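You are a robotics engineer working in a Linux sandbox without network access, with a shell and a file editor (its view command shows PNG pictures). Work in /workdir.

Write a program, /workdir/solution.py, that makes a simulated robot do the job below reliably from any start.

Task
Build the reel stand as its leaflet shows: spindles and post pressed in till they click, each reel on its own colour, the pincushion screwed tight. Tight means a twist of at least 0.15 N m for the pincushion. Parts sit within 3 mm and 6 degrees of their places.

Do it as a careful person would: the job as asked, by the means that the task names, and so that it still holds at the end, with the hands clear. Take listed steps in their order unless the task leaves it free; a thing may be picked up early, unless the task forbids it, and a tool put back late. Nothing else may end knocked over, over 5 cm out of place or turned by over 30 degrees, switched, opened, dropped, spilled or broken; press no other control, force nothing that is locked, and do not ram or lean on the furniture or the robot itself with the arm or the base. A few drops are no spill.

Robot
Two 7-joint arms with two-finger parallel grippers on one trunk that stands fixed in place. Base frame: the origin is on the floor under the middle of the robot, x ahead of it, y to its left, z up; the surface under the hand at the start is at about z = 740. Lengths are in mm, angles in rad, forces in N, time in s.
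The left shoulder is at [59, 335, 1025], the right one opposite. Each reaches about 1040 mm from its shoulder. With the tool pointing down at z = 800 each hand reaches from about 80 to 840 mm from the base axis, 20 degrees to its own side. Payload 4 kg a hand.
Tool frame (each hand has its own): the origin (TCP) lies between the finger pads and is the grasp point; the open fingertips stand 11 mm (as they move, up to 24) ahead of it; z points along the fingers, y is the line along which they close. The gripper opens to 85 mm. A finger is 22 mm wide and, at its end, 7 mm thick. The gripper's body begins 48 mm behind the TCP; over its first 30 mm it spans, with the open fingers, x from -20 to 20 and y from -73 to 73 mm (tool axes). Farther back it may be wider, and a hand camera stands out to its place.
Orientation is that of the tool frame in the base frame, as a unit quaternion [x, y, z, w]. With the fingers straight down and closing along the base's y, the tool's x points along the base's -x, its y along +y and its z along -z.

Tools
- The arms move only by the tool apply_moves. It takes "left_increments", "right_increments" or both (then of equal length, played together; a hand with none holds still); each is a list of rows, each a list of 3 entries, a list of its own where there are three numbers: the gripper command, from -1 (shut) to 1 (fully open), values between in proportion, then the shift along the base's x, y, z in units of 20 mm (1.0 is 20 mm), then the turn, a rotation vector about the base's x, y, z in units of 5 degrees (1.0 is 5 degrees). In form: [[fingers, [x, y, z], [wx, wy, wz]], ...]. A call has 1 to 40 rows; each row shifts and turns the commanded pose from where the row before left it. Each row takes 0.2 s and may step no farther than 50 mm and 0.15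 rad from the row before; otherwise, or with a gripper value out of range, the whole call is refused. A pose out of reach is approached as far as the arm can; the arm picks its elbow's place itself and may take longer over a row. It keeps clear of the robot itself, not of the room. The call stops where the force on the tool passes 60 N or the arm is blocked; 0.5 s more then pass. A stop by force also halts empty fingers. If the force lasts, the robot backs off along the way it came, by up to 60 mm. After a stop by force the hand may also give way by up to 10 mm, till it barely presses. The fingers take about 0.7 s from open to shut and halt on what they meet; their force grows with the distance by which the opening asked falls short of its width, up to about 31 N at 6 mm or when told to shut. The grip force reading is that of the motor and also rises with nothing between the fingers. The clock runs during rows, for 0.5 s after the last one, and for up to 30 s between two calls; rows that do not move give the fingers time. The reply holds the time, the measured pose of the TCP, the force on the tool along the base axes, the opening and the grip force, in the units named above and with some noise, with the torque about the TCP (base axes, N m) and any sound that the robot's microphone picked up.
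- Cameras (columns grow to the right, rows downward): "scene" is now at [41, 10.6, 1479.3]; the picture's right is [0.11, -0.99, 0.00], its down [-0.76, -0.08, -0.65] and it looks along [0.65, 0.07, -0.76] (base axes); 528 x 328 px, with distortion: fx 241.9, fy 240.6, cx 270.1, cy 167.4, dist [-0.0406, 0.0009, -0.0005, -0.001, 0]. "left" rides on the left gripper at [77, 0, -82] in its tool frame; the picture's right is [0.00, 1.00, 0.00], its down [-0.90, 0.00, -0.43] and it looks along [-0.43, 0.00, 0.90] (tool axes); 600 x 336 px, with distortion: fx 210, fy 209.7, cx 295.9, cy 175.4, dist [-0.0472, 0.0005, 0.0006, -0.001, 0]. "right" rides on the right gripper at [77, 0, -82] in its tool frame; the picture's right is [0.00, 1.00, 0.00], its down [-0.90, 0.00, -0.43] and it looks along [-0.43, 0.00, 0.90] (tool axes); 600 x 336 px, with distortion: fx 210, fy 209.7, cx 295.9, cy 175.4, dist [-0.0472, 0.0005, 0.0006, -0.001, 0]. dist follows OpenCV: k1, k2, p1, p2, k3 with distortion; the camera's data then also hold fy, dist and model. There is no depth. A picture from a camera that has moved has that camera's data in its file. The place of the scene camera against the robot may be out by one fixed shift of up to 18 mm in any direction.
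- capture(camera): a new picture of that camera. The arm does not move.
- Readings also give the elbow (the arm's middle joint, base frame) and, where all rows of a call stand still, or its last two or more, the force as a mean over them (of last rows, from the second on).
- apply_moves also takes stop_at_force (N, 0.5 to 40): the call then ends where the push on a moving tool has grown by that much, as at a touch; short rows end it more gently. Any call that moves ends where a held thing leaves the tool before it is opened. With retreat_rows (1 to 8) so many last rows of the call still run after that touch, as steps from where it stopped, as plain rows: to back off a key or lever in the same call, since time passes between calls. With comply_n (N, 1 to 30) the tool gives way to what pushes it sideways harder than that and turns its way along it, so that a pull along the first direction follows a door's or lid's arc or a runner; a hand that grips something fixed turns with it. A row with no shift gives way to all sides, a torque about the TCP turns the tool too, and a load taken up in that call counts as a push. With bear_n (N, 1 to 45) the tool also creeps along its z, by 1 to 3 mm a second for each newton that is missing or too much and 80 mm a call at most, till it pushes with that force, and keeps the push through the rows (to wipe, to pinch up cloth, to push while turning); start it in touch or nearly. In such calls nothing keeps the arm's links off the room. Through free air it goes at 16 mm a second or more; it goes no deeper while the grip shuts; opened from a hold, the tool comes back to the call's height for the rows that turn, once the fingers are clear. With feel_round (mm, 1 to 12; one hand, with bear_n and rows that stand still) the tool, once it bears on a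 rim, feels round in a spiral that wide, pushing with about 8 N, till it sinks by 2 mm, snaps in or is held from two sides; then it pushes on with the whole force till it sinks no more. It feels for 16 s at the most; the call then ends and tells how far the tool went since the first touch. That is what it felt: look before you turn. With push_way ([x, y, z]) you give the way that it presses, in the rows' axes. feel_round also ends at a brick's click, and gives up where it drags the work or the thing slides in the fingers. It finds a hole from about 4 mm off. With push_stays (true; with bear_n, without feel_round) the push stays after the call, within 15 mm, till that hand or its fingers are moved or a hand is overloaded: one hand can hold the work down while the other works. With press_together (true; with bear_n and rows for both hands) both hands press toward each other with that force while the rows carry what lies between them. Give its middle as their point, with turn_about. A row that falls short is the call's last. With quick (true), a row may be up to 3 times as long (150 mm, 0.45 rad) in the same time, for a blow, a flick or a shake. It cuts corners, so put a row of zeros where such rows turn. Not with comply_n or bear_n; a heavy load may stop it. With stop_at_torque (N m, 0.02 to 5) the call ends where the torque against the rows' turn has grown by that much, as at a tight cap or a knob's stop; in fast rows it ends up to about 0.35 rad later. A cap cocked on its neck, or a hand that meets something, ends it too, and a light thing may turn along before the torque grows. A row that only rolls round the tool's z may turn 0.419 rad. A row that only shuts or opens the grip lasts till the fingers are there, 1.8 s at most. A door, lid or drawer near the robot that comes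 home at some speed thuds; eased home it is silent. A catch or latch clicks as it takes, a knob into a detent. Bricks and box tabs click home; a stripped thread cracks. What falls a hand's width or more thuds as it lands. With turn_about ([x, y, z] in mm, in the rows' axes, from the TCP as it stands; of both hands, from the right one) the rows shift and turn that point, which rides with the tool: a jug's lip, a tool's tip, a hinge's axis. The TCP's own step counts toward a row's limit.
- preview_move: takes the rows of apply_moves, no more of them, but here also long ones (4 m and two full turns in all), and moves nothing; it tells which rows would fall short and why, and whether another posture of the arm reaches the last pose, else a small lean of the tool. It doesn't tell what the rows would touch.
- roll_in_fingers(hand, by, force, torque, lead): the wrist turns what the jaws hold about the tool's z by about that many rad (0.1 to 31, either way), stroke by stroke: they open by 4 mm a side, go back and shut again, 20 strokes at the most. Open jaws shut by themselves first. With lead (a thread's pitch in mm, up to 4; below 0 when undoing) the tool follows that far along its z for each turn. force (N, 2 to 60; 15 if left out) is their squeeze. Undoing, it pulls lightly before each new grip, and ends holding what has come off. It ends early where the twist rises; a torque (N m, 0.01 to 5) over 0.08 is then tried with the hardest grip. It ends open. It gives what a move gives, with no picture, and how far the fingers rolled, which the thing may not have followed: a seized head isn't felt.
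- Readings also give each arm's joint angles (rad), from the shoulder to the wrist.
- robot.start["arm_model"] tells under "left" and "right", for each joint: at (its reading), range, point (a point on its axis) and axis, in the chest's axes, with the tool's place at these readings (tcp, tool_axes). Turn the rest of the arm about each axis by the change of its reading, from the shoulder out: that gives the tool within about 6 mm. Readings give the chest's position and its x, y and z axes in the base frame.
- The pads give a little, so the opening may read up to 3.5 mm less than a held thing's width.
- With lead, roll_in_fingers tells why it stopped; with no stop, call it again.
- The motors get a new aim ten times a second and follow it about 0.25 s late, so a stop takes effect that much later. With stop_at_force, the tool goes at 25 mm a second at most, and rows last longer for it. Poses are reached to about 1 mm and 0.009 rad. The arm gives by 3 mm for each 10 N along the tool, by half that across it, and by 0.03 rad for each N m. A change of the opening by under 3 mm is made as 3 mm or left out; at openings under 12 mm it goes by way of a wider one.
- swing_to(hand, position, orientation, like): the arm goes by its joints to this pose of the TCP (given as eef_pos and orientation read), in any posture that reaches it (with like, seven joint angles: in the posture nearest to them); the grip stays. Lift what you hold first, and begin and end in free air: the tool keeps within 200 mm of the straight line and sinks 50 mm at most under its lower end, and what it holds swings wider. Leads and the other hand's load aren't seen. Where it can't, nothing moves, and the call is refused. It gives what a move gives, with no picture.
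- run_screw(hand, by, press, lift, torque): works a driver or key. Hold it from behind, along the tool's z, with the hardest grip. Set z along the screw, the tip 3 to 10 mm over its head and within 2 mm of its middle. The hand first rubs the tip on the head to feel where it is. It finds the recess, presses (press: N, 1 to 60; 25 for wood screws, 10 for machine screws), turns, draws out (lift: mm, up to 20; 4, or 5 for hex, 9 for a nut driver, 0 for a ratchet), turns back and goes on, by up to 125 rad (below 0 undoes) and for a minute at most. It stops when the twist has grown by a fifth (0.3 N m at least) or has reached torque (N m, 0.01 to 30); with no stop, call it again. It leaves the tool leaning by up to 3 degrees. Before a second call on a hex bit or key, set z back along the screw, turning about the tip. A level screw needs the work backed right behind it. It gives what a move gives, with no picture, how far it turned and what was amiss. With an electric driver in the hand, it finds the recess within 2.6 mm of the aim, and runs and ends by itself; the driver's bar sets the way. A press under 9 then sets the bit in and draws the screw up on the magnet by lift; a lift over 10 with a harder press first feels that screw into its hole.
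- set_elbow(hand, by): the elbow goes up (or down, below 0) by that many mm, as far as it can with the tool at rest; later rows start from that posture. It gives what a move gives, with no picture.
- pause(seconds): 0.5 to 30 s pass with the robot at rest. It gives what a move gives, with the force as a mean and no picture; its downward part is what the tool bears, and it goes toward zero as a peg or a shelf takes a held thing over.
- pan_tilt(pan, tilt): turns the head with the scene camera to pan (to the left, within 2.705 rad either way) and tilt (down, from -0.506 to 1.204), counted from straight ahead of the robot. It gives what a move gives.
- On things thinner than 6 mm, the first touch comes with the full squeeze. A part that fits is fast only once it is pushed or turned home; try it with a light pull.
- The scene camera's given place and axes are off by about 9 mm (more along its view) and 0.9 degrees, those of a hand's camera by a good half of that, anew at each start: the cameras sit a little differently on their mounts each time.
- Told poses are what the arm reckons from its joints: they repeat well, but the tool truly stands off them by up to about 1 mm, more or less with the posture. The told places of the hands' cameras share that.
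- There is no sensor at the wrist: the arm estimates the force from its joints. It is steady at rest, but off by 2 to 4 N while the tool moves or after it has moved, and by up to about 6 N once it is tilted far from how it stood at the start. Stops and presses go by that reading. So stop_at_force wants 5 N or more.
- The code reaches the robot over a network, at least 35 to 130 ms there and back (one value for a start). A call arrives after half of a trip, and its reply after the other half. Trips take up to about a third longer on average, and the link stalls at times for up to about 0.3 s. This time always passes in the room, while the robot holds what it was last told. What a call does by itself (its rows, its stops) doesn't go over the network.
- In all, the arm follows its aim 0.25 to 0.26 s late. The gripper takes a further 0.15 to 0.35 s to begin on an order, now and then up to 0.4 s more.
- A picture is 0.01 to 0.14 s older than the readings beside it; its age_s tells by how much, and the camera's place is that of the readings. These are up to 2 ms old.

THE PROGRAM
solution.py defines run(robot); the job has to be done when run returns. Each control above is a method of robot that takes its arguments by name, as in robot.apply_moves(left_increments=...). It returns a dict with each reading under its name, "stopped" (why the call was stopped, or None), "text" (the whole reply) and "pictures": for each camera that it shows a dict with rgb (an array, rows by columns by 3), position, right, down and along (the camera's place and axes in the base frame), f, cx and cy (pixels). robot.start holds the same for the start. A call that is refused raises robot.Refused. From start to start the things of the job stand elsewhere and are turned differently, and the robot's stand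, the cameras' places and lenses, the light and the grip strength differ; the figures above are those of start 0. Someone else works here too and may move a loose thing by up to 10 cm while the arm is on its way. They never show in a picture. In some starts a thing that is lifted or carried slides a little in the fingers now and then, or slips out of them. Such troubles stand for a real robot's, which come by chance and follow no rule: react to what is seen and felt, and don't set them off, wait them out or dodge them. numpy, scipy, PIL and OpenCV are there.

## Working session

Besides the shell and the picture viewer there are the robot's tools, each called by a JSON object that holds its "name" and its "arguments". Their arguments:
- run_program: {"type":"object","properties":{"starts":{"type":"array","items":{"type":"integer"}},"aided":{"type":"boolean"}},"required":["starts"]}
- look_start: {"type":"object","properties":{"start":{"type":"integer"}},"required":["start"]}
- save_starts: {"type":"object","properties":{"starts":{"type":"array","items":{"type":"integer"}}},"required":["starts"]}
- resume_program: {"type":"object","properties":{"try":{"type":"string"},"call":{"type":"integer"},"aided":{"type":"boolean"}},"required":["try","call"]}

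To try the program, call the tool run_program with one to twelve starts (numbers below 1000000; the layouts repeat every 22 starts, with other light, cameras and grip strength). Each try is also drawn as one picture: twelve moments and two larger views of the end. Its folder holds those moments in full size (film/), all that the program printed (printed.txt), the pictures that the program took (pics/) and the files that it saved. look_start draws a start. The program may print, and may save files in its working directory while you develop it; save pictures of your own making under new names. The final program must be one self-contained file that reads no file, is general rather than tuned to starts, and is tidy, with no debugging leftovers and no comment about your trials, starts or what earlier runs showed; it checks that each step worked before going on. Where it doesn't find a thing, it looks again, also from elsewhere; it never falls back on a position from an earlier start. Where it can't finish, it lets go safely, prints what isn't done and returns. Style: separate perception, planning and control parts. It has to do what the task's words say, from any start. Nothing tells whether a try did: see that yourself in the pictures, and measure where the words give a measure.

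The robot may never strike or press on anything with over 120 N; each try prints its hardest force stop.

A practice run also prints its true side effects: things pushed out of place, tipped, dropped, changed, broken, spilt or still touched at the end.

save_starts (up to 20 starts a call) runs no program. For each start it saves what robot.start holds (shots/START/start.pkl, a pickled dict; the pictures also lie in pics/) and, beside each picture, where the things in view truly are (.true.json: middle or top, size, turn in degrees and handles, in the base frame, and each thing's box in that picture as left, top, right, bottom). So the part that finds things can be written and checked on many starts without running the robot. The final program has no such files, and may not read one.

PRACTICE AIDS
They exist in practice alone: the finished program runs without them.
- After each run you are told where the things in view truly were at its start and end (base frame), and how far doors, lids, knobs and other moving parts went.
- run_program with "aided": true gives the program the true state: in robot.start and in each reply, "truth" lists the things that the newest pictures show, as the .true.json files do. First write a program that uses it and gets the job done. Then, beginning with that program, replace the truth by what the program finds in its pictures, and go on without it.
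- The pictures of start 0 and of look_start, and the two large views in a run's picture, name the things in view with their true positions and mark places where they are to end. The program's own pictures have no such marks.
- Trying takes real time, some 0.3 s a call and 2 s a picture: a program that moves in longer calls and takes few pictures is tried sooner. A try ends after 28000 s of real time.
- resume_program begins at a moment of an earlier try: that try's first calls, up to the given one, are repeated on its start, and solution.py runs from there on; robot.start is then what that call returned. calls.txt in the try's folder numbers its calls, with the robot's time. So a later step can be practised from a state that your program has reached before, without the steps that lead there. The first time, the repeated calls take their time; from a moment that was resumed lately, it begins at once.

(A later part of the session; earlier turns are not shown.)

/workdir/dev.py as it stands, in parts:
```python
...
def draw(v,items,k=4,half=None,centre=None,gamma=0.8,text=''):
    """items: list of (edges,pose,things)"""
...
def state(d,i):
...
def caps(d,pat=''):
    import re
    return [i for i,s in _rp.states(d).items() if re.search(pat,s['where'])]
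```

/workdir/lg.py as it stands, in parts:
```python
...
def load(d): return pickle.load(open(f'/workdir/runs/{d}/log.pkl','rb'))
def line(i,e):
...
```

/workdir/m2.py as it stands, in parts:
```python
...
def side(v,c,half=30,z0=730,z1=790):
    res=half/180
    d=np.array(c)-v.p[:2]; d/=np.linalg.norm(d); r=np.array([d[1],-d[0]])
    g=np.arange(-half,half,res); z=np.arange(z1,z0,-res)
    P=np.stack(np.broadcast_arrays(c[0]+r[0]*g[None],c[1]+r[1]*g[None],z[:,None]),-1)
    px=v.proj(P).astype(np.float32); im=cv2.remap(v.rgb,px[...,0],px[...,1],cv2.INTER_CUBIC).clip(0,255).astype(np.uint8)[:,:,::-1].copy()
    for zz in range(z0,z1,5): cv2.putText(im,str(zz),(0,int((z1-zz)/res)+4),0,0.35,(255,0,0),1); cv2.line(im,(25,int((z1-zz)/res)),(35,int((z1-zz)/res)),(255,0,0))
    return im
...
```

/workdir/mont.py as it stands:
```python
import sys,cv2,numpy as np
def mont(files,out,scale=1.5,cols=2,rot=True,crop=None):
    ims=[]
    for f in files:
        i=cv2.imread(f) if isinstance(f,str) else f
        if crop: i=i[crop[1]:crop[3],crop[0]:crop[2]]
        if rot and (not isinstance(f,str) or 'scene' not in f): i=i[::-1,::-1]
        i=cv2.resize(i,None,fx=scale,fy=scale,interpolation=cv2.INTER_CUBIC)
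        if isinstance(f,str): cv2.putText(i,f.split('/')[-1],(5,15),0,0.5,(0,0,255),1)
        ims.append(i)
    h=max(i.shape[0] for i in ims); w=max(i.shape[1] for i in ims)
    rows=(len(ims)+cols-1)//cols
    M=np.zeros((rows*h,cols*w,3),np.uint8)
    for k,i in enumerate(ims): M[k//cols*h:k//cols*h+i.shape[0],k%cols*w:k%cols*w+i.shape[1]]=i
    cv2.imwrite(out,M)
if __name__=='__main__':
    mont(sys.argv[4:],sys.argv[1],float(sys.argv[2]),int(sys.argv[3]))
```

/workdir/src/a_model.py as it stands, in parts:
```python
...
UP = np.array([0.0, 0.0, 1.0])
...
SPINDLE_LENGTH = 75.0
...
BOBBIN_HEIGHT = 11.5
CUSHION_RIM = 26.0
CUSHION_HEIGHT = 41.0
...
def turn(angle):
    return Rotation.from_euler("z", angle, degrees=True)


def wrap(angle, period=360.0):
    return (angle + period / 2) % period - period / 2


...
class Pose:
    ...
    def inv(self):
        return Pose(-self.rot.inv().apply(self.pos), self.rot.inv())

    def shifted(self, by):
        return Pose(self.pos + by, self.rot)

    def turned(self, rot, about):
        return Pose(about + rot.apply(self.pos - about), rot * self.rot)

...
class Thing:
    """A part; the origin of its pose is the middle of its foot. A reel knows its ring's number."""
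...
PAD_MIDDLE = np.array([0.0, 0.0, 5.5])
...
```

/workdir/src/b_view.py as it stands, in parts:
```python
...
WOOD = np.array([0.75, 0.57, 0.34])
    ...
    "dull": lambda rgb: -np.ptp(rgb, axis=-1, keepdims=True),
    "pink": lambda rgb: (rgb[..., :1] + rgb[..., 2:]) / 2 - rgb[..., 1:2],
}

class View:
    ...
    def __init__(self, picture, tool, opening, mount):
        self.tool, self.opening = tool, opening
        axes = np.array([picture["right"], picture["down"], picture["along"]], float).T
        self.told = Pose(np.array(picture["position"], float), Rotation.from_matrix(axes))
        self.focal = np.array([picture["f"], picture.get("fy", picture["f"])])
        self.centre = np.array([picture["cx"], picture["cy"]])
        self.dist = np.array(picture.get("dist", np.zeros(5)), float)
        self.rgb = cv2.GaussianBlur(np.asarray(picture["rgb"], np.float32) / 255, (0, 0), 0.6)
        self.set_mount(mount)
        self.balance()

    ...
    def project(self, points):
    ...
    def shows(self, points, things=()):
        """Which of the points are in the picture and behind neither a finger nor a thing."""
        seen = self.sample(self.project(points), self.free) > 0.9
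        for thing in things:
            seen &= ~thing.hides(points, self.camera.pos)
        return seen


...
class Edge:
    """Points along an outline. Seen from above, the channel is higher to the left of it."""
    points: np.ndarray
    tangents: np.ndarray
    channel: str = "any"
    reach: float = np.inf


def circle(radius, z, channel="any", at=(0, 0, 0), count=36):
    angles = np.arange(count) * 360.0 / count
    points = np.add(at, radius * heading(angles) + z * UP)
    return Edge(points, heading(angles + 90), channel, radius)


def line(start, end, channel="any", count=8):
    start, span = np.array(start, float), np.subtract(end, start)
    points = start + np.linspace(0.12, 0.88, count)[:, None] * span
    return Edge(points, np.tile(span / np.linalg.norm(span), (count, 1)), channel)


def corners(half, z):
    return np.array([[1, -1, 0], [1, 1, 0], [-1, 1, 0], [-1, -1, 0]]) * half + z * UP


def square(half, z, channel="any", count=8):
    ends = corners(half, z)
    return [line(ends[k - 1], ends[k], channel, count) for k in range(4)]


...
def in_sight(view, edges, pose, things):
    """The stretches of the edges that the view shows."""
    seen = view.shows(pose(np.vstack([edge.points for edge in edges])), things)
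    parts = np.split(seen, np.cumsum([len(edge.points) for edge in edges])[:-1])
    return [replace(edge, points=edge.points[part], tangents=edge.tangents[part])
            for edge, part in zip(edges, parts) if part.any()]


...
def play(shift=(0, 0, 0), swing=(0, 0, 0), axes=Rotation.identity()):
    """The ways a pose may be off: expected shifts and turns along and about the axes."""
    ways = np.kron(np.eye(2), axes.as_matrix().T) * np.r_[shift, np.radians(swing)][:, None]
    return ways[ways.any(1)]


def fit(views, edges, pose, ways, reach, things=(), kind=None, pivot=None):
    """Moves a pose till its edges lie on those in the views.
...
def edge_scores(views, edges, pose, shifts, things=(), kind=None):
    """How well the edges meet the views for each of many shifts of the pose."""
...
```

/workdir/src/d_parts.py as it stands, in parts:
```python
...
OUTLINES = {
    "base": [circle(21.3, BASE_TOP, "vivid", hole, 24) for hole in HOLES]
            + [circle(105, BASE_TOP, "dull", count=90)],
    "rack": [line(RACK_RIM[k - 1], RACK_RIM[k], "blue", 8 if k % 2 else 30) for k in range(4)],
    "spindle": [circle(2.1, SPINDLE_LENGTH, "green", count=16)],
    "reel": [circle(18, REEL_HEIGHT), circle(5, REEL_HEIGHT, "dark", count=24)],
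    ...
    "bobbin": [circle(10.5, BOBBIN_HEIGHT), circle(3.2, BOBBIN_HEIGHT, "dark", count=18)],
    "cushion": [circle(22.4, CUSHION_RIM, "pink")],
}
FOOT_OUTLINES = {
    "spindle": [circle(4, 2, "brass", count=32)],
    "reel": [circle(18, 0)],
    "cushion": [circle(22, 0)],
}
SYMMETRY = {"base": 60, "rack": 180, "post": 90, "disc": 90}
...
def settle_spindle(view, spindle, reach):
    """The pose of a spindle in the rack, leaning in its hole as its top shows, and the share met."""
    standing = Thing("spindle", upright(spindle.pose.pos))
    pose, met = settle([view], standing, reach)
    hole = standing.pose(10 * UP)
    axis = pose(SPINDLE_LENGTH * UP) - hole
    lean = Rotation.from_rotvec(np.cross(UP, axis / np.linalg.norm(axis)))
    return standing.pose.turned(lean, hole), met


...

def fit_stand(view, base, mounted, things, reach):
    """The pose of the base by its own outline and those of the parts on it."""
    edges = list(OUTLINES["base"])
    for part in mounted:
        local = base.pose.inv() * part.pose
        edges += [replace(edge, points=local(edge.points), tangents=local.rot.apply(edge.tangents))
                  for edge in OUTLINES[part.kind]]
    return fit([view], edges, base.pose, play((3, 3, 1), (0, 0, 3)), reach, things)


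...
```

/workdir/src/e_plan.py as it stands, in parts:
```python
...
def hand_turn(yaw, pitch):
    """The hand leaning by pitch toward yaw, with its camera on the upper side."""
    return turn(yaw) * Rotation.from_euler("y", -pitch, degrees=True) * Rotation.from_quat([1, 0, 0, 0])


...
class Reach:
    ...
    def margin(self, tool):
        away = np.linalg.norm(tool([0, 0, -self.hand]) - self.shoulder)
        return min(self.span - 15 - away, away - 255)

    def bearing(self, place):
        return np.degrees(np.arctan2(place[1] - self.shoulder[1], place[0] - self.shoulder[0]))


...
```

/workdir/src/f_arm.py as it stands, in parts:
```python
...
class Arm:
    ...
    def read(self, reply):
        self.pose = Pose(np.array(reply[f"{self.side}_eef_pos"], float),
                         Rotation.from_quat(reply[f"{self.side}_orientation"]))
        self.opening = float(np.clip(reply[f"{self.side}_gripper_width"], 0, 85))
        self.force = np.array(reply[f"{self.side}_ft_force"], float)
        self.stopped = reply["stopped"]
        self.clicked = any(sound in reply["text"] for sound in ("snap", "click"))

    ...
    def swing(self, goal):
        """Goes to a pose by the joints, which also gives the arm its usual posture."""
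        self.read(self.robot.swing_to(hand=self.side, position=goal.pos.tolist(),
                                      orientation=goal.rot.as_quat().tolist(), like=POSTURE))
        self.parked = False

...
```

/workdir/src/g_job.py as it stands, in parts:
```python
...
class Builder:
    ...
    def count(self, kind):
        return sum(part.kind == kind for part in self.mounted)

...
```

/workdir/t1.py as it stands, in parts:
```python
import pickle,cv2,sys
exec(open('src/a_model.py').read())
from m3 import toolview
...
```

View /workdir/v/a.png

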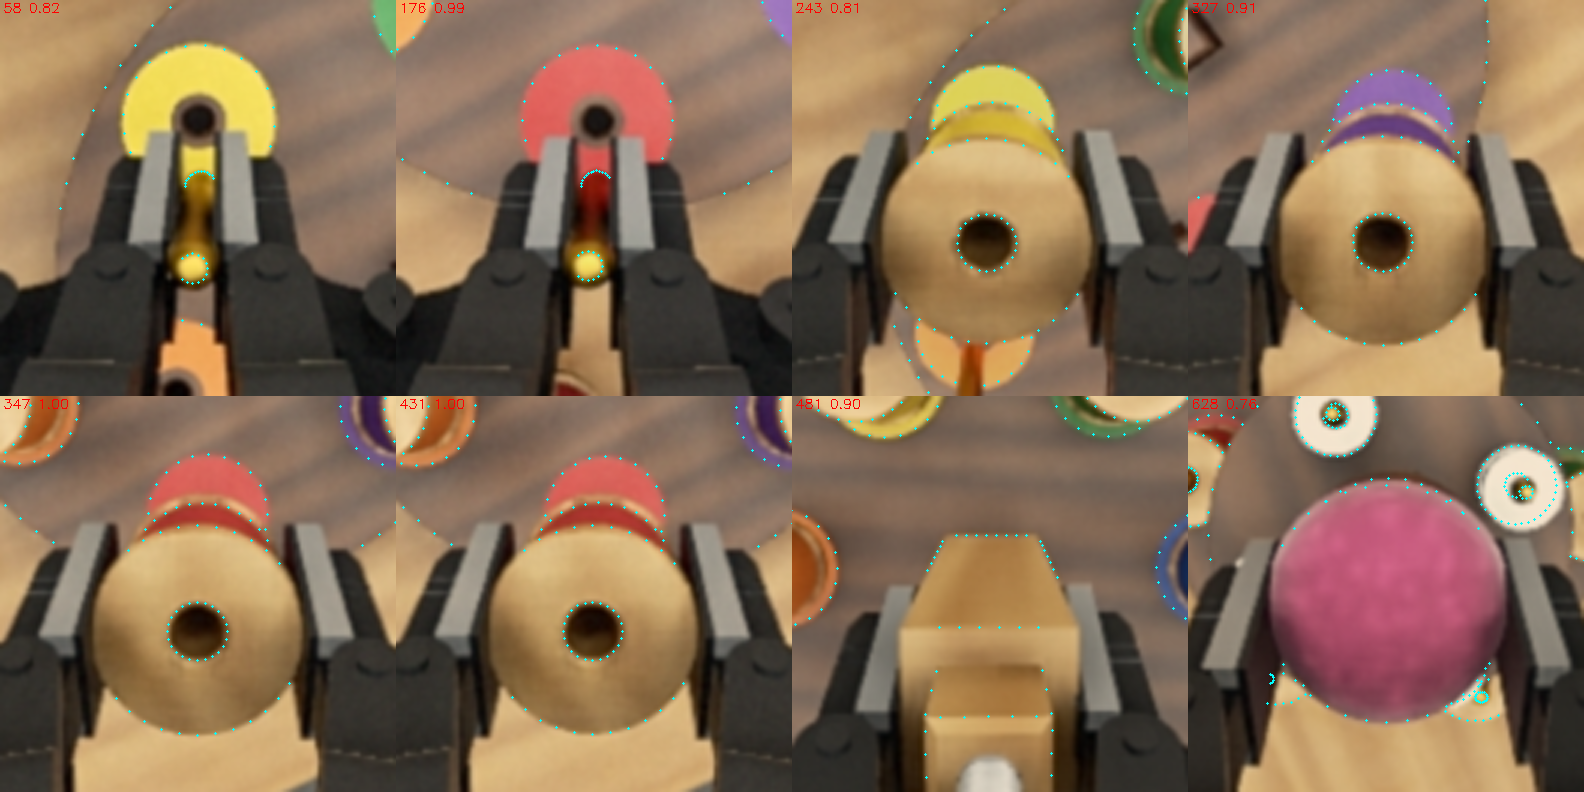

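```bash
cd /workdir && sed -n '61,63p;347,351p' runs/013_start3/calls.txt | cut -c1-150; python lg.py 013_start3 59 64;  python lg.py 013_start3 346 351; for s in 0 1 2 3; do python lg.py 013_start$s 1 700 'start_on_seat>feel_to' | awk '{printf "%s%s ", $3, ($0~/STOP/?"X":".")} END {print ""}'; done
cat > solution.py <<'EOF'
import numpy as np
def run(robot):
    print(robot.start['left_eef_pos'])
    r=robot.apply_moves(left_increments=[[-1,[0,0,0],[0,0,0]]]*5,bear_n=9,feel_round=4,push_way=[0,0,-1])
    print(r['t']-robot.start['t'],r['left_eef_pos'],r['left_ft_force'],r['left_orientation'],robot.start['left_orientation']); print(r['text'].split('head pan')[1])
    robot.capture(camera='left')
EOF
```

```text
61 107.0 s apply_moves
62 109.2 s apply_moves
63 110.2 s apply_moves
347 469.9 s capture
348 471.1 s apply_moves
349 473.4 s apply_moves
350 474.4 s apply_moves
351 475.2 s apply_moves
59 t105 l 2  p769.5,42.8,816.4 y-22 F0.7,1.2,-2.1 w8.1   put>start_on_seat>move
60 t106 l 1  p769.9,41.2,818.4 y-22 F1.9,0.9,-3.0 w8.1   put>start_on_seat>move
61 t107 l 1  p769.2,42.3,816.2 y-22 F1.7,0.4,-3.0 w8.1   put>start_on_seat>move
62 t109 l 8 [6.0] p769.6,41.9,811.3 y-22 F1.9,-0.1,-1.5 w8.1 STOP  put>start_on_seat>feel_to
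63 t110 l 2  p770.3,42.3,824.2 y-22 F2.3,0.4,-3.6 w8.1   put>start_on_seat>rise>move
346 t470 l 1  p634.9,37.5,875.4 y-27 F0.0,-1.3,-1.4 w35.7   put>start_on_seat>aim>travel>move
347 capture left put>start_on_seat>aim>look
348 t471 l 1  p635.4,36.8,865.8 y-27 F-0.2,0.4,-1.1 w35.7   put>start_on_seat>move
349 t473 l 8 [6.0] p634.4,37.1,859.5 y-27 F0.5,1.2,-1.1 w35.7 STOP  put>start_on_seat>feel_to
350 t474 l 2  p635.4,37.1,874.0 y-27 F0.5,0.4,-4.3 w35.7   put>start_on_seat>rise>move
lX l. lX lX l. lX lX l. l. lX l. lX l. l. l. l. l. r. r. r. r. r. r. r. 
lX lX lX lX lX lX lX l. lX lX lX l. l. l. lX lX lX l. lX lX lX lX l. l. l. l. l. rX rX rX rX rX r. 
lX l. l. l. lX l. l. l. l. l. l. l. l. r. r. r. r. r. r. r. r. rX rX rX rX 
l. lX lX lX l. l. l. lX l. lX lX lX l. l. l. l. l. l. lX lX lX lX lX lX lX lX lX lX rX rX rX r. r. r. r. r. r. r. rX rX 
```

{"name": "resume_program", "arguments": {"try": "013_start3", "call": 62}}

```text
start 3: the program ran to its end; ended at 113 s after 2 calls; force stops 0; side effects: rs spindle is still touched; picture: runs/014_start3/film.png
truly, at the start (base frame, mm): reel stand base middle [706.0, -1.0, 758.0], turned -87.0 degrees; red cotton reel middle [556.0, 93.0, 763.0], turned -137.0 degrees; orange cotton reel middle [544.0, 12.0, 763.0], turned -141.0 degrees; yellow cotton reel middle [660.0, 419.0, 763.0], turned -44.0 degrees; green cotton reel middle [650.0, 185.0, 763.0], turned 5.0 degrees; blue cotton reel middle [727.0, 175.0, 763.0], turned -78.0 degrees; purple cotton reel middle [647.0, 267.0, 763.0], turned -144.0 degrees; bobbin disc middle [603.0, -255.0, 752.0], turned -83.0 degrees; bobbin middle [699.0, -309.0, 746.0], turned 120.0 degrees; bobbin middle [730.0, -169.0, 746.0], turned 3.0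 degrees; bobbin middle [549.0, -150.0, 746.0], turned 83.0 degrees; bobbin middle [761.0, -261.0, 746.0], turned -100.0 degrees; spindle middle [590.0, 352.0, 783.0], turned -92.0 degrees; spindle middle [630.0, 350.0, 783.0], turned -92.0 degrees; spindle middle [670.0, 349.0, 783.0], turned -92.0 degrees; spindle middle [710.0, 347.0, 783.0], turned -92.0 degrees
truly, at the end (base frame, mm): reel stand base middle [706.0, -1.0, 758.0], turned -87.0 degrees; red cotton reel middle [556.0, 93.0, 763.0], turned -137.0 degrees; orange cotton reel middle [544.0, 12.0, 763.0], turned -141.0 degrees; yellow cotton reel middle [660.0, 419.0, 763.0], turned -44.0 degrees; green cotton reel middle [650.0, 185.0, 763.0], turned 5.0 degrees; blue cotton reel middle [727.0, 175.0, 763.0], turned -78.0 degrees; purple cotton reel middle [647.0, 267.0, 763.0], turned -144.0 degrees; bobbin disc middle [603.0, -255.0, 752.0], turned -83.0 degrees; bobbin middle [699.0, -309.0, 746.0], turned 120.0 degrees; bobbin middle [730.0, -169.0, 746.0], turned 3.0 degrees; bobbin middle [549.0, -150.0, 746.0], turned 83.0 degrees; bobbin middle [761.0, -261.0, 746.0], turned -100.0 degrees; spindle middle [775.0, -36.0, 786.0], turned -122.0 degrees; spindle middle [771.0, 42.0, 787.0], turned -119.0 degrees; centre post middle [702.0, -241.0, 804.0], turned -115.0 degrees; pincushion middle [794.0, -333.0, 760.0], turned -110.0 degrees
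[769.4, 42.2, 811.3]
3.5999999999999943 [768.8, 43.2, 800.8] [3.1, -0.3, -1.6] [0.956, -0.189, 0.221, 0.045] [0.956, -0.191, 0.218, 0.044]
, tilt: [-0.017, 0.848]
stopped in row 5 (left hand): it sank and bears again, or is held from two sides; the commanded pose is now the measured one
```

{"name": "resume_program", "arguments": {"try": "013_start3", "call": 349}}

```text
start 3: the program ran to its end; ended at 479 s after 2 calls; force stops 0; side effects: rs reel red is still touched; picture: runs/015_start3/film.png
truly, at the start (base frame, mm): reel stand base middle [706.0, -1.0, 758.0], turned -87.0 degrees; red cotton reel middle [556.0, 93.0, 763.0], turned -137.0 degrees; orange cotton reel middle [544.0, 12.0, 763.0], turned -141.0 degrees; yellow cotton reel middle [660.0, 419.0, 763.0], turned -44.0 degrees; green cotton reel middle [650.0, 185.0, 763.0], turned 5.0 degrees; blue cotton reel middle [727.0, 175.0, 763.0], turned -78.0 degrees; purple cotton reel middle [647.0, 267.0, 763.0], turned -144.0 degrees; bobbin disc middle [603.0, -255.0, 752.0], turned -83.0 degrees; bobbin middle [699.0, -309.0, 746.0], turned 120.0 degrees; bobbin middle [730.0, -169.0, 746.0], turned 3.0 degrees; bobbin middle [549.0, -150.0, 746.0], turned 83.0 degrees; bobbin middle [761.0, -261.0, 746.0], turned -100.0 degrees; spindle middle [590.0, 352.0, 783.0], turned -92.0 degrees; spindle middle [630.0, 350.0, 783.0], turned -92.0 degrees; spindle middle [670.0, 349.0, 783.0], turned -92.0 degrees; spindle middle [710.0, 347.0, 783.0], turned -92.0 degrees
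truly, at the end (base frame, mm): reel stand base middle [706.0, -1.0, 758.0], turned -88.0 degrees; red cotton reel middle [638.0, 35.0, 785.0], turned -138.0 degrees; orange cotton reel middle [704.0, 77.0, 785.0], turned -128.0 degrees; yellow cotton reel middle [773.0, 40.0, 785.0], turned -73.0 degrees; green cotton reel middle [775.0, -37.0, 785.0], turned -10.0 degrees; blue cotton reel middle [710.0, -79.0, 785.0], turned -97.0 degrees; purple cotton reel middle [640.0, -42.0, 785.0], turned -170.0 degrees; bobbin disc middle [603.0, -255.0, 752.0], turned -83.0 degrees; bobbin middle [699.0, -309.0, 746.0], turned 120.0 degrees; bobbin middle [730.0, -169.0, 746.0], turned 3.0 degrees; bobbin middle [549.0, -150.0, 746.0], turned 83.0 degrees; bobbin middle [761.0, -261.0, 746.0], turned -100.0 degrees; spindle middle [775.0, -37.0, 786.0], turned -123.0 degrees; spindle middle [772.0, 41.0, 786.0], turned -118.0 degrees; spindle middle [709.0, -79.0, 786.0], turned -127.0 degrees; spindle middle [703.0, 77.0, 786.0], turned -116.0 degrees
[634.4, 37.4, 859.5]
5.900000000000034 [634.7, 37.3, 800.0] [0.5, -1.6, -0.5] [0.953, -0.233, 0.19, 0.046] [0.951, -0.232, 0.197, 0.051]
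, tilt: [-0.019, 0.848]
stopped in row 5 (left hand): it sank and bears again, or is held from two sides; the commanded pose is now the measured one
```

```bash
cd /workdir && cat > t12.py <<'EOF'
from lg import *
np.set_printoptions(precision=1,suppress=True)
L=load('013_start3')
cmd={};out=[]
for i,(n,kw,r,w) in enumerate(L):
    if n=='swing_to': cmd[kw['hand']]=np.array(kw['position'])
    if n!='apply_moves': continue
    s='left' if 'left_increments' in kw else 'right'
    rows=kw[s+'_increments']; d=20*np.sum([x[1] for x in rows],0); m=np.array(r[s+'_eef_pos'])
    if r['stopped'] or 'short' in r['text']: cmd[s]=m; tag='RESET'
    else: cmd[s]=cmd[s]+d; tag=''
    out.append((i,s,len(rows),d,m-cmd[s],tag,w.replace('>follow','')[-30:]))
for o in out[18:62]: print(*o)
E=np.array([o[4] for o in out if not o[5]]); print(np.sqrt((E**2).mean(0)), np.median(abs(E),0))
EOF
python t12.py
```

```text
33 left 1 [-1.1  0.   0.2] [-0.   0.2  0.6]  fill>take>move
34 left 1 [0. 0. 0.] [0.1 0.4 0.8]  fill>take>set_opening
35 left 3 [ 0.  0. 26.] [0.1 1.1 1.6]  fill>take>rise>move
36 left 3 [ 0.   0.  68.2] [-0.   0.7  1.4]  t_on_seat>aim>travel>rise>move
37 left 11 [ 171.1 -380.6    0.2] [0.9 0.  0.3]  >start_on_seat>aim>travel>move
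38 left 3 [ -0.9   0.7 -63.5] [1.5 0.  1.1]  >start_on_seat>aim>travel>move
40 left 2 [ 13.6  -7.5 -11.6] [0.2 0.4 0.5]  fill>put>start_on_seat>move
41 left 1 [ 1.3 -0.4  0.6] [ 0.7 -0.2  0.5]  fill>put>start_on_seat>move
42 left 1 [-0.5  0.6  0. ] [1.5 0.1 0.5]  fill>put>start_on_seat>move
43 left 9 [ -0.8  -0.3 -12. ] [0.9 0.2 1.1]  fill>put>start_on_seat>feel_to
44 left 10 [  0.    0.  -19.6] [0. 0. 0.] RESET fill>put>press_home>feel_to
45 left 1 [0. 0. 0.] [ 0.   0.  -0.1]  fill>put>set_opening
46 left 6 [ 0.   0.  84.3] [-0.2  0.8  1.1]  fill>put>rise>move
48 left 11 [-144.7  385.7  -20.1] [-1.8  0.9  1.2]  fill>take>travel>move
49 left 1 [ 1.6 -0.1 -4.2] [-1.4  1.   1.1]  fill>take>travel>move
51 left 13 [ -0.2  -0.2 -63.2] [-0.9  0.9  0.6]  fill>take>feel_to
53 left 1 [0. 0. 0.] [-1.4  0.7  0.3]  fill>take>set_opening
54 left 3 [ 0.  0. 26.] [-1.6  1.   0.5]  fill>take>rise>move
55 left 3 [ 0.   0.  70.9] [-1.6  0.8  0.8]  t_on_seat>aim>travel>rise>move
56 left 9 [ 126.9 -302.4   -0.3] [-1.1  1.5  0.9]  >start_on_seat>aim>travel>move
57 left 3 [ -0.5  -0.7 -67.6] [-1.1  0.9  1. ]  >start_on_seat>aim>travel>move
59 left 2 [ 15.2  -5.4 -10. ] [-1.2  1.6  0.1]  fill>put>start_on_seat>move
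60 left 1 [ 0.2 -0.8  0.9] [-1.   0.8  1.1]  fill>put>start_on_seat>move
61 left 1 [-0.2  0.8 -1.1] [-1.5  1.1 -0. ]  fill>put>start_on_seat>move
62 left 8 [  0.5  -0.3 -10.9] [0. 0. 0.] RESET fill>put>start_on_seat>feel_to
63 left 2 [ 0.  0. 13.] [ 0.7  0.4 -0.1]  ll>put>start_on_seat>rise>move
64 left 3 [ 0.   0.  71.6] [0.  0.6 0.4]  t_on_seat>aim>travel>rise>move
65 left 1 [-14.7   5.7  -0.6] [0.5 0.5 0.6]  >start_on_seat>aim>travel>move
66 left 3 [ -0.5   0.1 -67.7] [1.1 0.6 0. ]  >start_on_seat>aim>travel>move
68 left 2 [14.4 -6.5 -9.6] [-0.3  0.3 -0. ]  fill>put>start_on_seat>move
69 left 1 [1.4 0.3 0. ] [ 0.4  0.4 -0.1]  fill>put>start_on_seat>move
70 left 1 [-0.8 -0.   0. ] [-0.1  0.4 -0.4]  fill>put>start_on_seat>move
71 left 8 [  0.5  -0.  -11.7] [0. 0. 0.] RESET fill>put>start_on_seat>feel_to
72 left 2 [ 0.   0.  13.8] [0.6 0.4 1.2]  ll>put>start_on_seat>rise>move
73 left 3 [ 0.   0.  70.3] [0.5 0.3 0.2]  t_on_seat>aim>travel>rise>move
74 left 1 [-14.9   5.7   0.9] [-0.1 -0.1  0.4]  >start_on_seat>aim>travel>move
75 left 3 [  0.6   0.4 -67.7] [ 0.5 -0.3 -0.1]  >start_on_seat>aim>travel>move
77 left 2 [15.4 -6.9 -9.8] [ 0.  -0.6 -0.9]  fill>put>start_on_seat>move
78 left 1 [0.4 0.4 0.8] [ 0.5 -0.5 -0.3]  fill>put>start_on_seat>move
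79 left 1 [-0.5 -0.1 -0.5] [ 0.3 -0.4  0.6]  fill>put>start_on_seat>move
80 left 9 [  0.2  -0.  -12.9] [0. 0. 0.] RESET fill>put>start_on_seat>feel_to
81 left 2 [ 0.   0.  12.8] [ 0.7 -0.2  0.1]  ll>put>start_on_seat>rise>move
82 left 3 [ 0.   0.  71.4] [ 0.  -0.4 -0.5]  t_on_seat>aim>travel>rise>move
83 left 1 [-15.8   6.4   0.6] [0.2 0.1 0.5]  >start_on_seat>aim>travel>move
[1.1 0.7 1.3] [0.6 0.4 0.6]
```

```bash
cd /workdir && cat > t12.py <<'EOF'
from lg import *
for d in('013_start2','013_start3'):
    L=load(d); prev=None; tot=0
    for i,(n,kw,r,w) in enumerate(L):
        if n!='apply_moves': continue
        s='left' if 'left_increments' in kw else 'right'
        R=Rotation.from_quat(r[s+'_orientation']); x=R.apply([1,0,0]); y=np.degrees(np.arctan2(x[1],x[0]))
        if 'stop_at_torque' in kw:
            tot+=prev[0]-y
            print(i,'%.0f'%tot,'z',r[s+'_eef_pos'][2],'F',r[s+'_ft_force'],'Tz',prev[1][2],'->',r[s+'_torque'][2],r.get('heard',''),(r['stopped'] or '')[:50])
            last=i
        prev=y,r[s+'_torque']
    for i in range(last+1,last+2): print(line(i,L[i]),L[i][2]['right_torque'])
EOF
python t12.py | awk 'NR<4 || (NR>19 && NR<30) || NR>44'; python lg.py 013_start1 440 486 'feel_to|press' | cut -c1-110
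```

```text
521 80 z 917.1 F [-1.9, -0.4, 3.5] Tz 0.04 -> -0.05  
526 160 z 916.4 F [-2.4, -2.2, 4.3] Tz 0.02 -> -0.02  
533 241 z 917.0 F [-2.9, -2.3, 5.2] Tz 0.0 -> -0.01  
442 t580 r 8 [6.0] p699.2,-0.3,857.0 y-2 F0.5,-1.8,-2.1 w28.1 STOP  put>start_on_seat>feel_to
451 t590 r 9 [6.0] p697.1,0.1,857.4 y-1 F2.3,-2.2,0.5 w28.1 STOP  put>start_on_seat>feel_to
460 t599 r 8 [6.0] p699.5,1.1,858.1 y-1 F-0.3,-1.6,-0.3 w28.1 STOP  put>start_on_seat>feel_to
469 t608 r 9 [6.0] p698.7,-0.8,849.8 y-1 F-1.2,-2.1,-1.5 w28.1   put>start_on_seat>feel_to
470 t611 r 11 [16] p699.4,-0.9,845.8 y-1 F-0.4,-1.0,0.0 w28.1 STOP  put>press_home>feel_to
471 t614 r 11 [22] p699.3,-0.4,843.7 y-1 F-2.8,-2.9,-0.7 w28.1 STOP snap put>press_home>feel_to
479 t625 r 7 [6.0] p609.5,-285.1,775.8 y-7 F0.2,-0.9,0.2 w38.0   take>feel_to
```

```bash
cd /workdir && python t12.py | cut -c1-100; for s in 0 1 2 3; do python lg.py 013_start$s 1 700 'press_home>feel_to' | awk '{printf "%s%s%s ", $5, ($0~/STOP/?"X":"."),($0~/snap/?"snap":"")} END {print ""}'; done
```

```text
521 80 z 917.1 F [-1.9, -0.4, 3.5] Tz 0.04 -> -0.05  
526 160 z 916.4 F [-2.4, -2.2, 4.3] Tz 0.02 -> -0.02  
533 241 z 917.0 F [-2.9, -2.3, 5.2] Tz 0.0 -> -0.01  
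538 255 z 916.4 F [-1.7, 0.7, 0.7] Tz -0.13 -> -0.06  stopped in row 4 (right hand): the torque grew
539 t746 r 1  p698.3,-75.9,916.4 y49 F-1.1,0.9,0.4 w54.3   put>set_opening [-0.12, -0.09, 0.0]
641 20 z 916.9 F [2.5, -2.2, -0.1] Tz 0.09 -> 0.26  stopped in row 5 (right hand): the torque grew b
642 t841 r 1  p701.2,-5.7,917.0 y47 F2.1,-0.8,0.9 w53.7   put>set_opening [0.17, 0.17, 0.24]
[16]X [22]Xsnap [16]X [22]Xsnap [16]X [22].snap [16]X [22]Xsnap [16]Xsnap [16].snap [16]X [22]Xsnap 
[16].snap [16]Xsnap [16]Xsnap [16]Xsnap [16]Xsnap [16]Xsnap [16]X [22]Xsnap 
[16]Xsnap [16]X [22]Xsnap [16]Xsnap [16]Xsnap [16]X [22]Xsnap [16]Xsnap [16]X [22]Xsnap 
[16]Xsnap [16]Xsnap [16]Xsnap [16]Xsnap [16]Xsnap [16].snap [16]X [22]Xsnap 
```

```bash
cd /workdir && cat > t12.py <<'EOF'
from lg import *
np.set_printoptions(precision=3,suppress=True)
for d in('013_start0','013_start1','013_start2','013_start3'):
    L=load(d); T=[]
    for i,(n,kw,r,w) in enumerate(L):
        if n!='apply_moves': continue
        s='left' if 'left_increments' in kw else 'right'
        R=Rotation.from_quat(r[s+'_orientation']); t=R.inv().apply(r[s+'_torque'])
        if 'travel' in w: T.append(np.r_[t,r[s+'_torque'][2]])
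        if 'screw' in w: print(i,t,w[-22:],r[s+'_gripper_width'])
    print(d,np.mean(T,0),np.std(T,0))
EOF
python t12.py; cat > t13.py <<'EOF'
from dev import *
import json
L=lg_.load('013_start3') if 0 else __import__('lg').load('013_start3')
class R: start=L[0][2]
A={s:Arm(R,s) for s in('left','right')}
print(A['left'].reach)
for st in range(22):
    tr=json.load(open(glob.glob(f'shots/{st}/pics/*scene.true.json')[0]))
    things=tr if isinstance(tr,list) else tr.get('things',tr)
    b=[t for t in things if 'base' in t.get('name','')][0]; p=np.array(b['middle'],float)
    print(st,p[:2],[round(max(a.reach.margin(Pose(np.array([p[0],p[1],z]),hand_turn(a.reach.bearing(p),pit))) for a in A.values())+15) for z,pit in((895,0),(925,0),(895,5),(895,10))],end=' | ')
EOF
python t13.py
```

```text
013_start0 [ 0.139 -0.135  0.067 -0.01 ] [0.155 0.167 0.068 0.083]
013_start1 [ 0.157 -0.05  -0.141  0.19 ] [0.182 0.192 0.161 0.193]
521 [ 0.181 -0.541  0.131] >put>screw_home>follow 43.3
522 [-0.172 -0.42  -0.015] ome>set_opening>follow 53.6
523 [ 0.254 -0.052 -0.069] >put>screw_home>follow 53.6
524 [ 0.111 -0.051  0.046] screw_home>move>follow 53.6
525 [ 0.106 -0.033  0.023] ome>set_opening>follow 44.5
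526 [ 0.018 -0.24   0.03 ] >put>screw_home>follow 44.5
527 [ 0.081 -0.217  0.034] ome>set_opening>follow 53.2
528 [ 0.082 -0.033  0.023] >put>screw_home>follow 53.2
529 [ 0.188 -0.223  0.098] screw_home>move>follow 53.2
530 [ 0.19  -0.08  -0.007] screw_home>move>follow 53.2
531 [ 0.152 -0.069  0.04 ] screw_home>move>follow 53.2
532 [ 0.198 -0.065  0.081] ome>set_opening>follow 44.5
533 [-0.027 -0.275 -0.001] >put>screw_home>follow 44.5
534 [ 0.058 -0.198  0.024] ome>set_opening>follow 53.2
535 [ 0.031 -0.202  0.034] >put>screw_home>follow 53.2
536 [ 0.067 -0.082 -0.036] screw_home>move>follow 53.2
537 [-0.02  -0.13   0.133] ome>set_opening>follow 43.3
538 [-0.11   0.03   0.019] >put>screw_home>follow 43.3
013_start2 [-0.185 -0.155  0.018 -0.097] [0.277 0.151 0.067 0.129]
641 [ 0.456  0.177 -0.079] >put>screw_home>follow 44.1
013_start3 [-0.021 -0.059 -0.085  0.069] [0.174 0.186 0.105 0.119]
Reach(shoulder=array([  62.8,  334.7, 1024.9]), span=np.float64(735.2702124717982), hand=np.float64(309.50168012468043))Traceback (most recent call last):
  File "/workdir/t13.py", line 10, in <module>
    b=[t for t in things if 'base' in t.get('name','')][0]; p=np.array(b['middle'],float)
                                                                       ~^^^^^^^^^^
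KeyError: 'middle'
```

```bash
cd /workdir && head -c 500 shots/0/pics/*scene.true.json; sed -i "s/b\['middle'\]/[v for k,v in b.items() if k.startswith('mid') or k.startswith('cen') or k.startswith('pos')][0]/" t13.py; python t13.py
```

```text
{"time_s": 0.0, "things": [{"name": "reel stand base", "centre": [714.0, 2.0, 758.0], "size": [210.0, 210.0, 37.0], "yaw": -97.0, "tilt": 0, "foot_top_z": [740.0, 777.0], "box": [264, 142, 316, 183]}, {"name": "red cotton reel", "centre": [730.0, 418.0, 763.0], "size": [36.0, 36.0, 46.0], "yaw": 61.0, "tilt": 0, "foot_top_z": [740.0, 786.0], "box": [185, 142, 196, 155]}, {"name": "orange cotton reel", "centre": [625.0, 213.0, 763.0], "size": [36.0, 36.0, 46.0], "yaw": -164.0, "tilt": 0, "foot_toReach(shoulder=array([  62.8,  334.7, 1024.9]), span=np.float64(735.2702124717982), hand=np.float64(309.50168012468043))
0 [714.   2.] [-18, -25, 9, 36] | 1 [700.   0.] [-7, -14, 20, 47] | 2 [704. -73.] [17, 9, 43, 70] | 3 [706.  -1.] [-12, -20, 14, 41] | 4 [728. -97.] [3, -5, 30, 56] | 5 [719.  14.] [-17, -25, 10, 36] | 6 [691. 108.] [44, 35, 70, 97] | 7 [704. -12.] [-8, -16, 19, 45] | 8 [704. -10.] [-9, -16, 18, 45] | 9 [694.  39.] [15, 7, 42, 69] | 10 [638. -46.] [64, 55, 90, 117] | 11 [717.  83.] [12, 4, 38, 65] | 12 [713. -68.] [7, -1, 33, 60] | 13 [701.  84.] [26, 18, 53, 80] | 14 [684.  26.] [19, 11, 45, 72] | 15 [687. -16.] [9, 1, 35, 62] | 16 [711. -46.] [0, -8, 27, 53] | 17 [689. -23.] [10, 2, 36, 63] | 18 [627. -54.] [77, 68, 103, 130] | 19 [ 729. -118.] [9, 1, 35, 62] | 20 [719.  61.] [2, -6, 28, 55] | 21 [704. -13.] [-7, -15, 19, 46] | 
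```

```bash
cd /workdir && python - <<'EOF'
def sub(f,a,b):
    s=open(f).read(); assert s.count(a)==1,(f,a,s.count(a)); open(f,'w').write(s.replace(a,b))
f='src/b_view.py'
sub(f,'''    "pink": lambda rgb: (rgb[..., :1] + rgb[..., 2:]) / 2 - rgb[..., 1:2],
''','''    "pink": lambda rgb: rgb[..., 2:] - 0.6 * rgb[..., 1:2],
    "wood": lambda rgb: -np.linalg.norm(rgb - WOOD, axis=-1, keepdims=True),
    "thread": lambda rgb: np.linalg.norm(rgb - WOOD, axis=-1, keepdims=True),
''')
sub(f,'''    reach: float = np.inf

''','''    reach: float = np.inf

    def seen_from(self, eye):
        return self


@dataclass
class Dome:
    """The outline of an upright spheroid, which depends on where it is seen from."""
    radius: float
    rise: float
    z: float
    channel: str

    def seen_from(self, eye):
        half = np.array([self.radius, self.radius, self.rise])
        eye = (eye - self.z * UP) / half
        away = np.linalg.norm(eye)
        facing = tipping(eye)
        rim = circle(np.sqrt(1 - away ** -2), 1 / away)
        return Edge(facing.apply(rim.points) * half + self.z * UP, facing.apply(rim.tangents), self.channel)

''')
sub(f,'''    seen = view.shows(pose(np.vstack([edge.points for edge in edges])), things)
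''','''    eye = pose.inv()(view.camera.pos)
    edges = [edge.seen_from(eye) for edge in edges]
    seen = view.shows(pose(np.vstack([edge.points for edge in edges])), things)
''')
f='src/a_model.py'
sub(f,'''def wrap(angle''','''def tipping(axis):
    """The shortest turn that brings the vertical onto an axis."""
    normal = np.cross(UP, axis)
    sine = np.linalg.norm(normal)
    return Rotation.from_rotvec(normal / (sine + 1e-12) * np.arctan2(sine, axis[2]))


def wrap(angle''')
sub(f,"CUSHION_RIM = 26.0","CUSHION_RIM = 25.0")
f='src/d_parts.py'
sub(f,'''[circle(22.4, CUSHION_RIM, "pink")]''','''[Dome(22.3, 17, CUSHION_RIM, "pink")]''')
sub(f,'''    "reel": [circle(18, 0)],
    "cushion": [circle(22, 0)],
''','''    "reel": [circle(18, 0, "wood"), circle(16, 3, "thread")],
''')
sub(f,'''    axis = pose(SPINDLE_LENGTH * UP) - hole
    lean = Rotation.from_rotvec(np.cross(UP, axis / np.linalg.norm(axis)))
    return standing.pose.turned(lean, hole), met''','''    return standing.pose.turned(tipping(pose(SPINDLE_LENGTH * UP) - hole), hole), met''')
s=open(f).read(); s=s[:s.index('def fit_stand')]+'''def stand_outline(view, base, mounted):
    """The edges of the base and of the parts on it, in the base's frame."""
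    edges = list(OUTLINES["base"])
    for part in mounted:
        local, eye = base.pose.inv() * part.pose, part.pose.inv()(view.camera.pos)
        for edge in (edge.seen_from(eye) for edge in OUTLINES[part.kind]):
            edges.append(replace(edge, points=local(edge.points), tangents=local.rot.apply(edge.tangents)))
    return edges


def fit_stand(view, base, mounted, others, turns=(0,)):
    """The pose of the base by its own outline and those of the parts on it, and the share met.

    It may have turned by about one of the turns.
    """
    edges, fits = stand_outline(view, base, mounted), []
    for angle in turns:
        stand = [replace(part, pose=part.pose.turned(turn(angle), base.pose.pos)) for part in [base] + mounted]
        fits.append(fit([view], edges, stand[0].pose, play((3, 3, 1), (0, 0, 3)), 5, stand + others))
        if fits[-1][1] > 0.7:
            break
    return max(fits, key=lambda found: found[1])


def fit_held(view, kind, hold):
    """How a held thing sits in the fingers: its pose in the tool frame and the share met.

    It may have slid between the pads or swung about the line on which they close.
    """
    edges = OUTLINES[kind] + FOOT_OUTLINES.get(kind, [])
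    pivot, level = view.tool(PAD_MIDDLE), turn(view.tool.yaw)
    slides = np.array([(x, 0, z) for x in np.arange(-4, 4.5) for z in np.arange(-14, 5.0)])
    best = -np.inf
    for swing in np.arange(-10, 11, 2.0):
        swung = (view.tool * hold).turned(Rotation.from_rotvec(level.apply([0, np.radians(swing), 0])), pivot)
        scores = edge_scores([view], edges, swung, level.apply(slides), kind=kind)
        scores -= 0.05 * np.linalg.norm(slides / [1.5, 1, 5], axis=1) + 0.02 * abs(swing)
        if scores.max() > best:
            best, pose = scores.max(), swung.shifted(level.apply(slides[scores.argmax()]))
    pose, met = fit([view], edges, pose, play((1, 0.5, 1.5), (0.5, 1, 0.3), level), 2, kind=kind, pivot=pivot)
    return view.tool.inv() * pose, met


'''; open(f,'w').write(s)
EOF
cat > t11.py <<'EOF'
from dev import *
ims=[]
for d in ['013_start%d'%k for k in range(4)]:
  prev=None
  for i in caps(d,'aim'):
    s=state(d,i); key=len(s.mounted)
    if key==prev: continue
    prev=key
    hold,met=fit_held(s.v,s.held.kind,s.held.pose)
    held=Thing(s.held.kind,s.v.tool*hold)
    Y=turn(s.v.tool.yaw).inv()
    lean=np.degrees(Y.apply(held.pose.rot.apply(UP)))[:2]
    if held.kind not in('spindle',) or key<2: print(i,s.side[0],s.held.kind[:4],'%.2f'%met,Y.apply(held.pose.pos-(s.v.tool*s.held.pose).pos).round(1),lean.round(1),end=' | ')
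    if (d[-1]=='3' and held.kind=='reel') or held.kind=='cushion':
        ims.append(draw(s.v,[(OUTLINES[t.kind]+FOOT_OUTLINES.get(t.kind,[]),t.pose,[held]) for t in [held]],k=4,half=50,centre=s.v.project(held.pose(20*UP)),text=f'{i} {met:.2f}'))
  print()
mont(ims,'v/a.png',1,4,rot=False)
EOF
time python t11.py
```

```text
39 l spin 0.90 [-1.4 -0.5 -2.2] [-0.3 -0.3] | 59 l spin 0.79 [-0.6 -0.3 -1.1] [0.3 0. ] | 181 l reel 0.66 [ 0.3  0.3 -0.2] [-0.8 -0.3] | 201 l reel 0.88 [ 0.1 -0.3 -0.6] [ 0.3 -0.1] | 249 l reel 0.76 [ 0.2 -0.2 -0.1] [-0.  -0.2] | 268 l reel 0.83 [-0.1 -0.   0.5] [ 0.7 -0.6] | 288 l reel 0.90 [-0.5 -0.2  0.2] [0.8 0. ] | 308 l reel 0.78 [-0.5  0.1  0.7] [ 1.  -0.1] | 333 r post 0.90 [-0.5  0.1 -0.2] [ 0.2 -0.4] | 355 r disc 0.80 [-1.  -0.2 -1. ] [ 0.4 -0.2] | 374 r bobb 0.80 [0.9 0.2 3.6] [ 0.6 -0.4] | 397 r bobb 0.79 [1.9 1.1 2.1] [ 0.2 -0.2] | 418 r bobb 0.74 [1.3 1.2 0.6] [ 0. -0.] | 439 r bobb 0.73 [ 0.1  0.6 -0.7] [ 0.2 -0.5] | 
41 l spin 0.79 [-0.7  0.3 -0.7] [ 0.4 -0.5] | 89 l spin 0.66 [-0.4 -0.1 -2.7] [ 0.  -0.2] | 275 l reel 0.84 [ 0.6 -0.3 -1.5] [-0.3 -0.3] | 319 l reel 0.67 [ 0.1  0.  -1.9] [-0.4 -0.6] | 340 l reel 0.83 [-0.3 -0.3 -0.6] [ 0.5 -0.1] | 362 l reel 0.82 [-1.1 -1.  -1.4] [-0.2 -0.1] | 382 l reel 0.79 [-1.  -0.4 -0.5] [ 1.3 -0.1] | 400 l reel 0.81 [-1.  -0.2 -1. ] [ 0.5 -0.3] | 424 r post 0.88 [-1.  -0.4 -0.3] [-0.1  0.7] | 487 r disc 0.86 [-0.5  0.2 -0.7] [0.3 0.2] | 
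34 l spin 0.75 [-0.9  0.7 -0.6] [-0.1 -0.8] | 65 l spin 0.73 [-1.   0.5  0.8] [1.3 0.1] | 176 l reel 0.75 [-0.8  0.6 -1.4] [-0.8 -0.5] | 199 l reel 0.92 [-0.2  0.8 -0.1] [ 0.1 -0.3] | 217 l reel 0.80 [-0.  -0.  -1.3] [ 0.  -0.2] | 237 l reel 0.81 [-0.7  1.  -0.1] [ 1.2 -0.4] | 279 l reel 0.81 [-1.4  0.6 -1.9] [ 0.  -0.2] | 301 r reel 0.96 [-1.  -0.1  0.2] [0.9 0.1] | 322 r post 0.83 [ 0.5 -0.  -0.6] [-0.1 -0.6] | 344 r disc 0.74 [ 0.4 -0.4 -0.7] [-0.6  0.1] | 403 r bobb 0.89 [ 0.6  0.2 -0.4] [ 0.4 -0. ] | 424 r bobb 0.80 [ 0.1 -0.6 -2.8] [0.1 0.2] | 448 r bobb 0.79 [ 3.2 -0.7  2.8] [0.2 0.2] | 467 r bobb 0.79 [ 0.8 -0.1  0.7] [-0.4 -0.2] | 490 r cush 0.71 [ 3.1 -0.6  1.4] [ 0.  -0.1] | 
39 l spin 0.96 [-0.3 -0.1 -1. ] [0.1 0.1] | 58 l spin 0.82 [-0.4  0.2 -0.9] [0.3 0. ] | 224 l reel 0.92 [-0.1  0.6 -1.3] [-0.1 -0.2] | 243 l reel 0.79 [-0.6  0.5 -2. ] [-0.5  0.1] | 262 l reel 0.93 [-0.4  0.5 -0.2] [0.1 0.1] | 284 l reel 0.89 [-0.7  0.3 -0.9] [-0.3 -0.4] | 327 l reel 0.92 [-0.2  0.3 -0.1] [ 0.3 -0.4] | 347 l reel 0.96 [-0.5  0.4 -0.9] [ 0.5 -0.1] | 481 r post 0.90 [0.8 0.8 0.5] [-0.2 -0.8] | 527 r disc 0.81 [-0.5 -0.3  0.2] [0.3 0.4] | 546 r bobb 0.78 [ 0.6 -0.5  1.9] [ 0.2 -0. ] | 566 r bobb 0.85 [ 0.5 -1.3  0.6] [0.5 0.5] | 587 r bobb 0.68 [ 1.3 -0.9  1.3] [0.5 0.3] | 608 r bobb 0.75 [ 0.2 -0.4  0.9] [-0.1 -0.1] | 628 r cush 0.34 [ 1.2 -0.2 -1. ] [0.3 0.3] | 
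real	0m4.575s
user	0m4.573s
sys	0m0.184s
```

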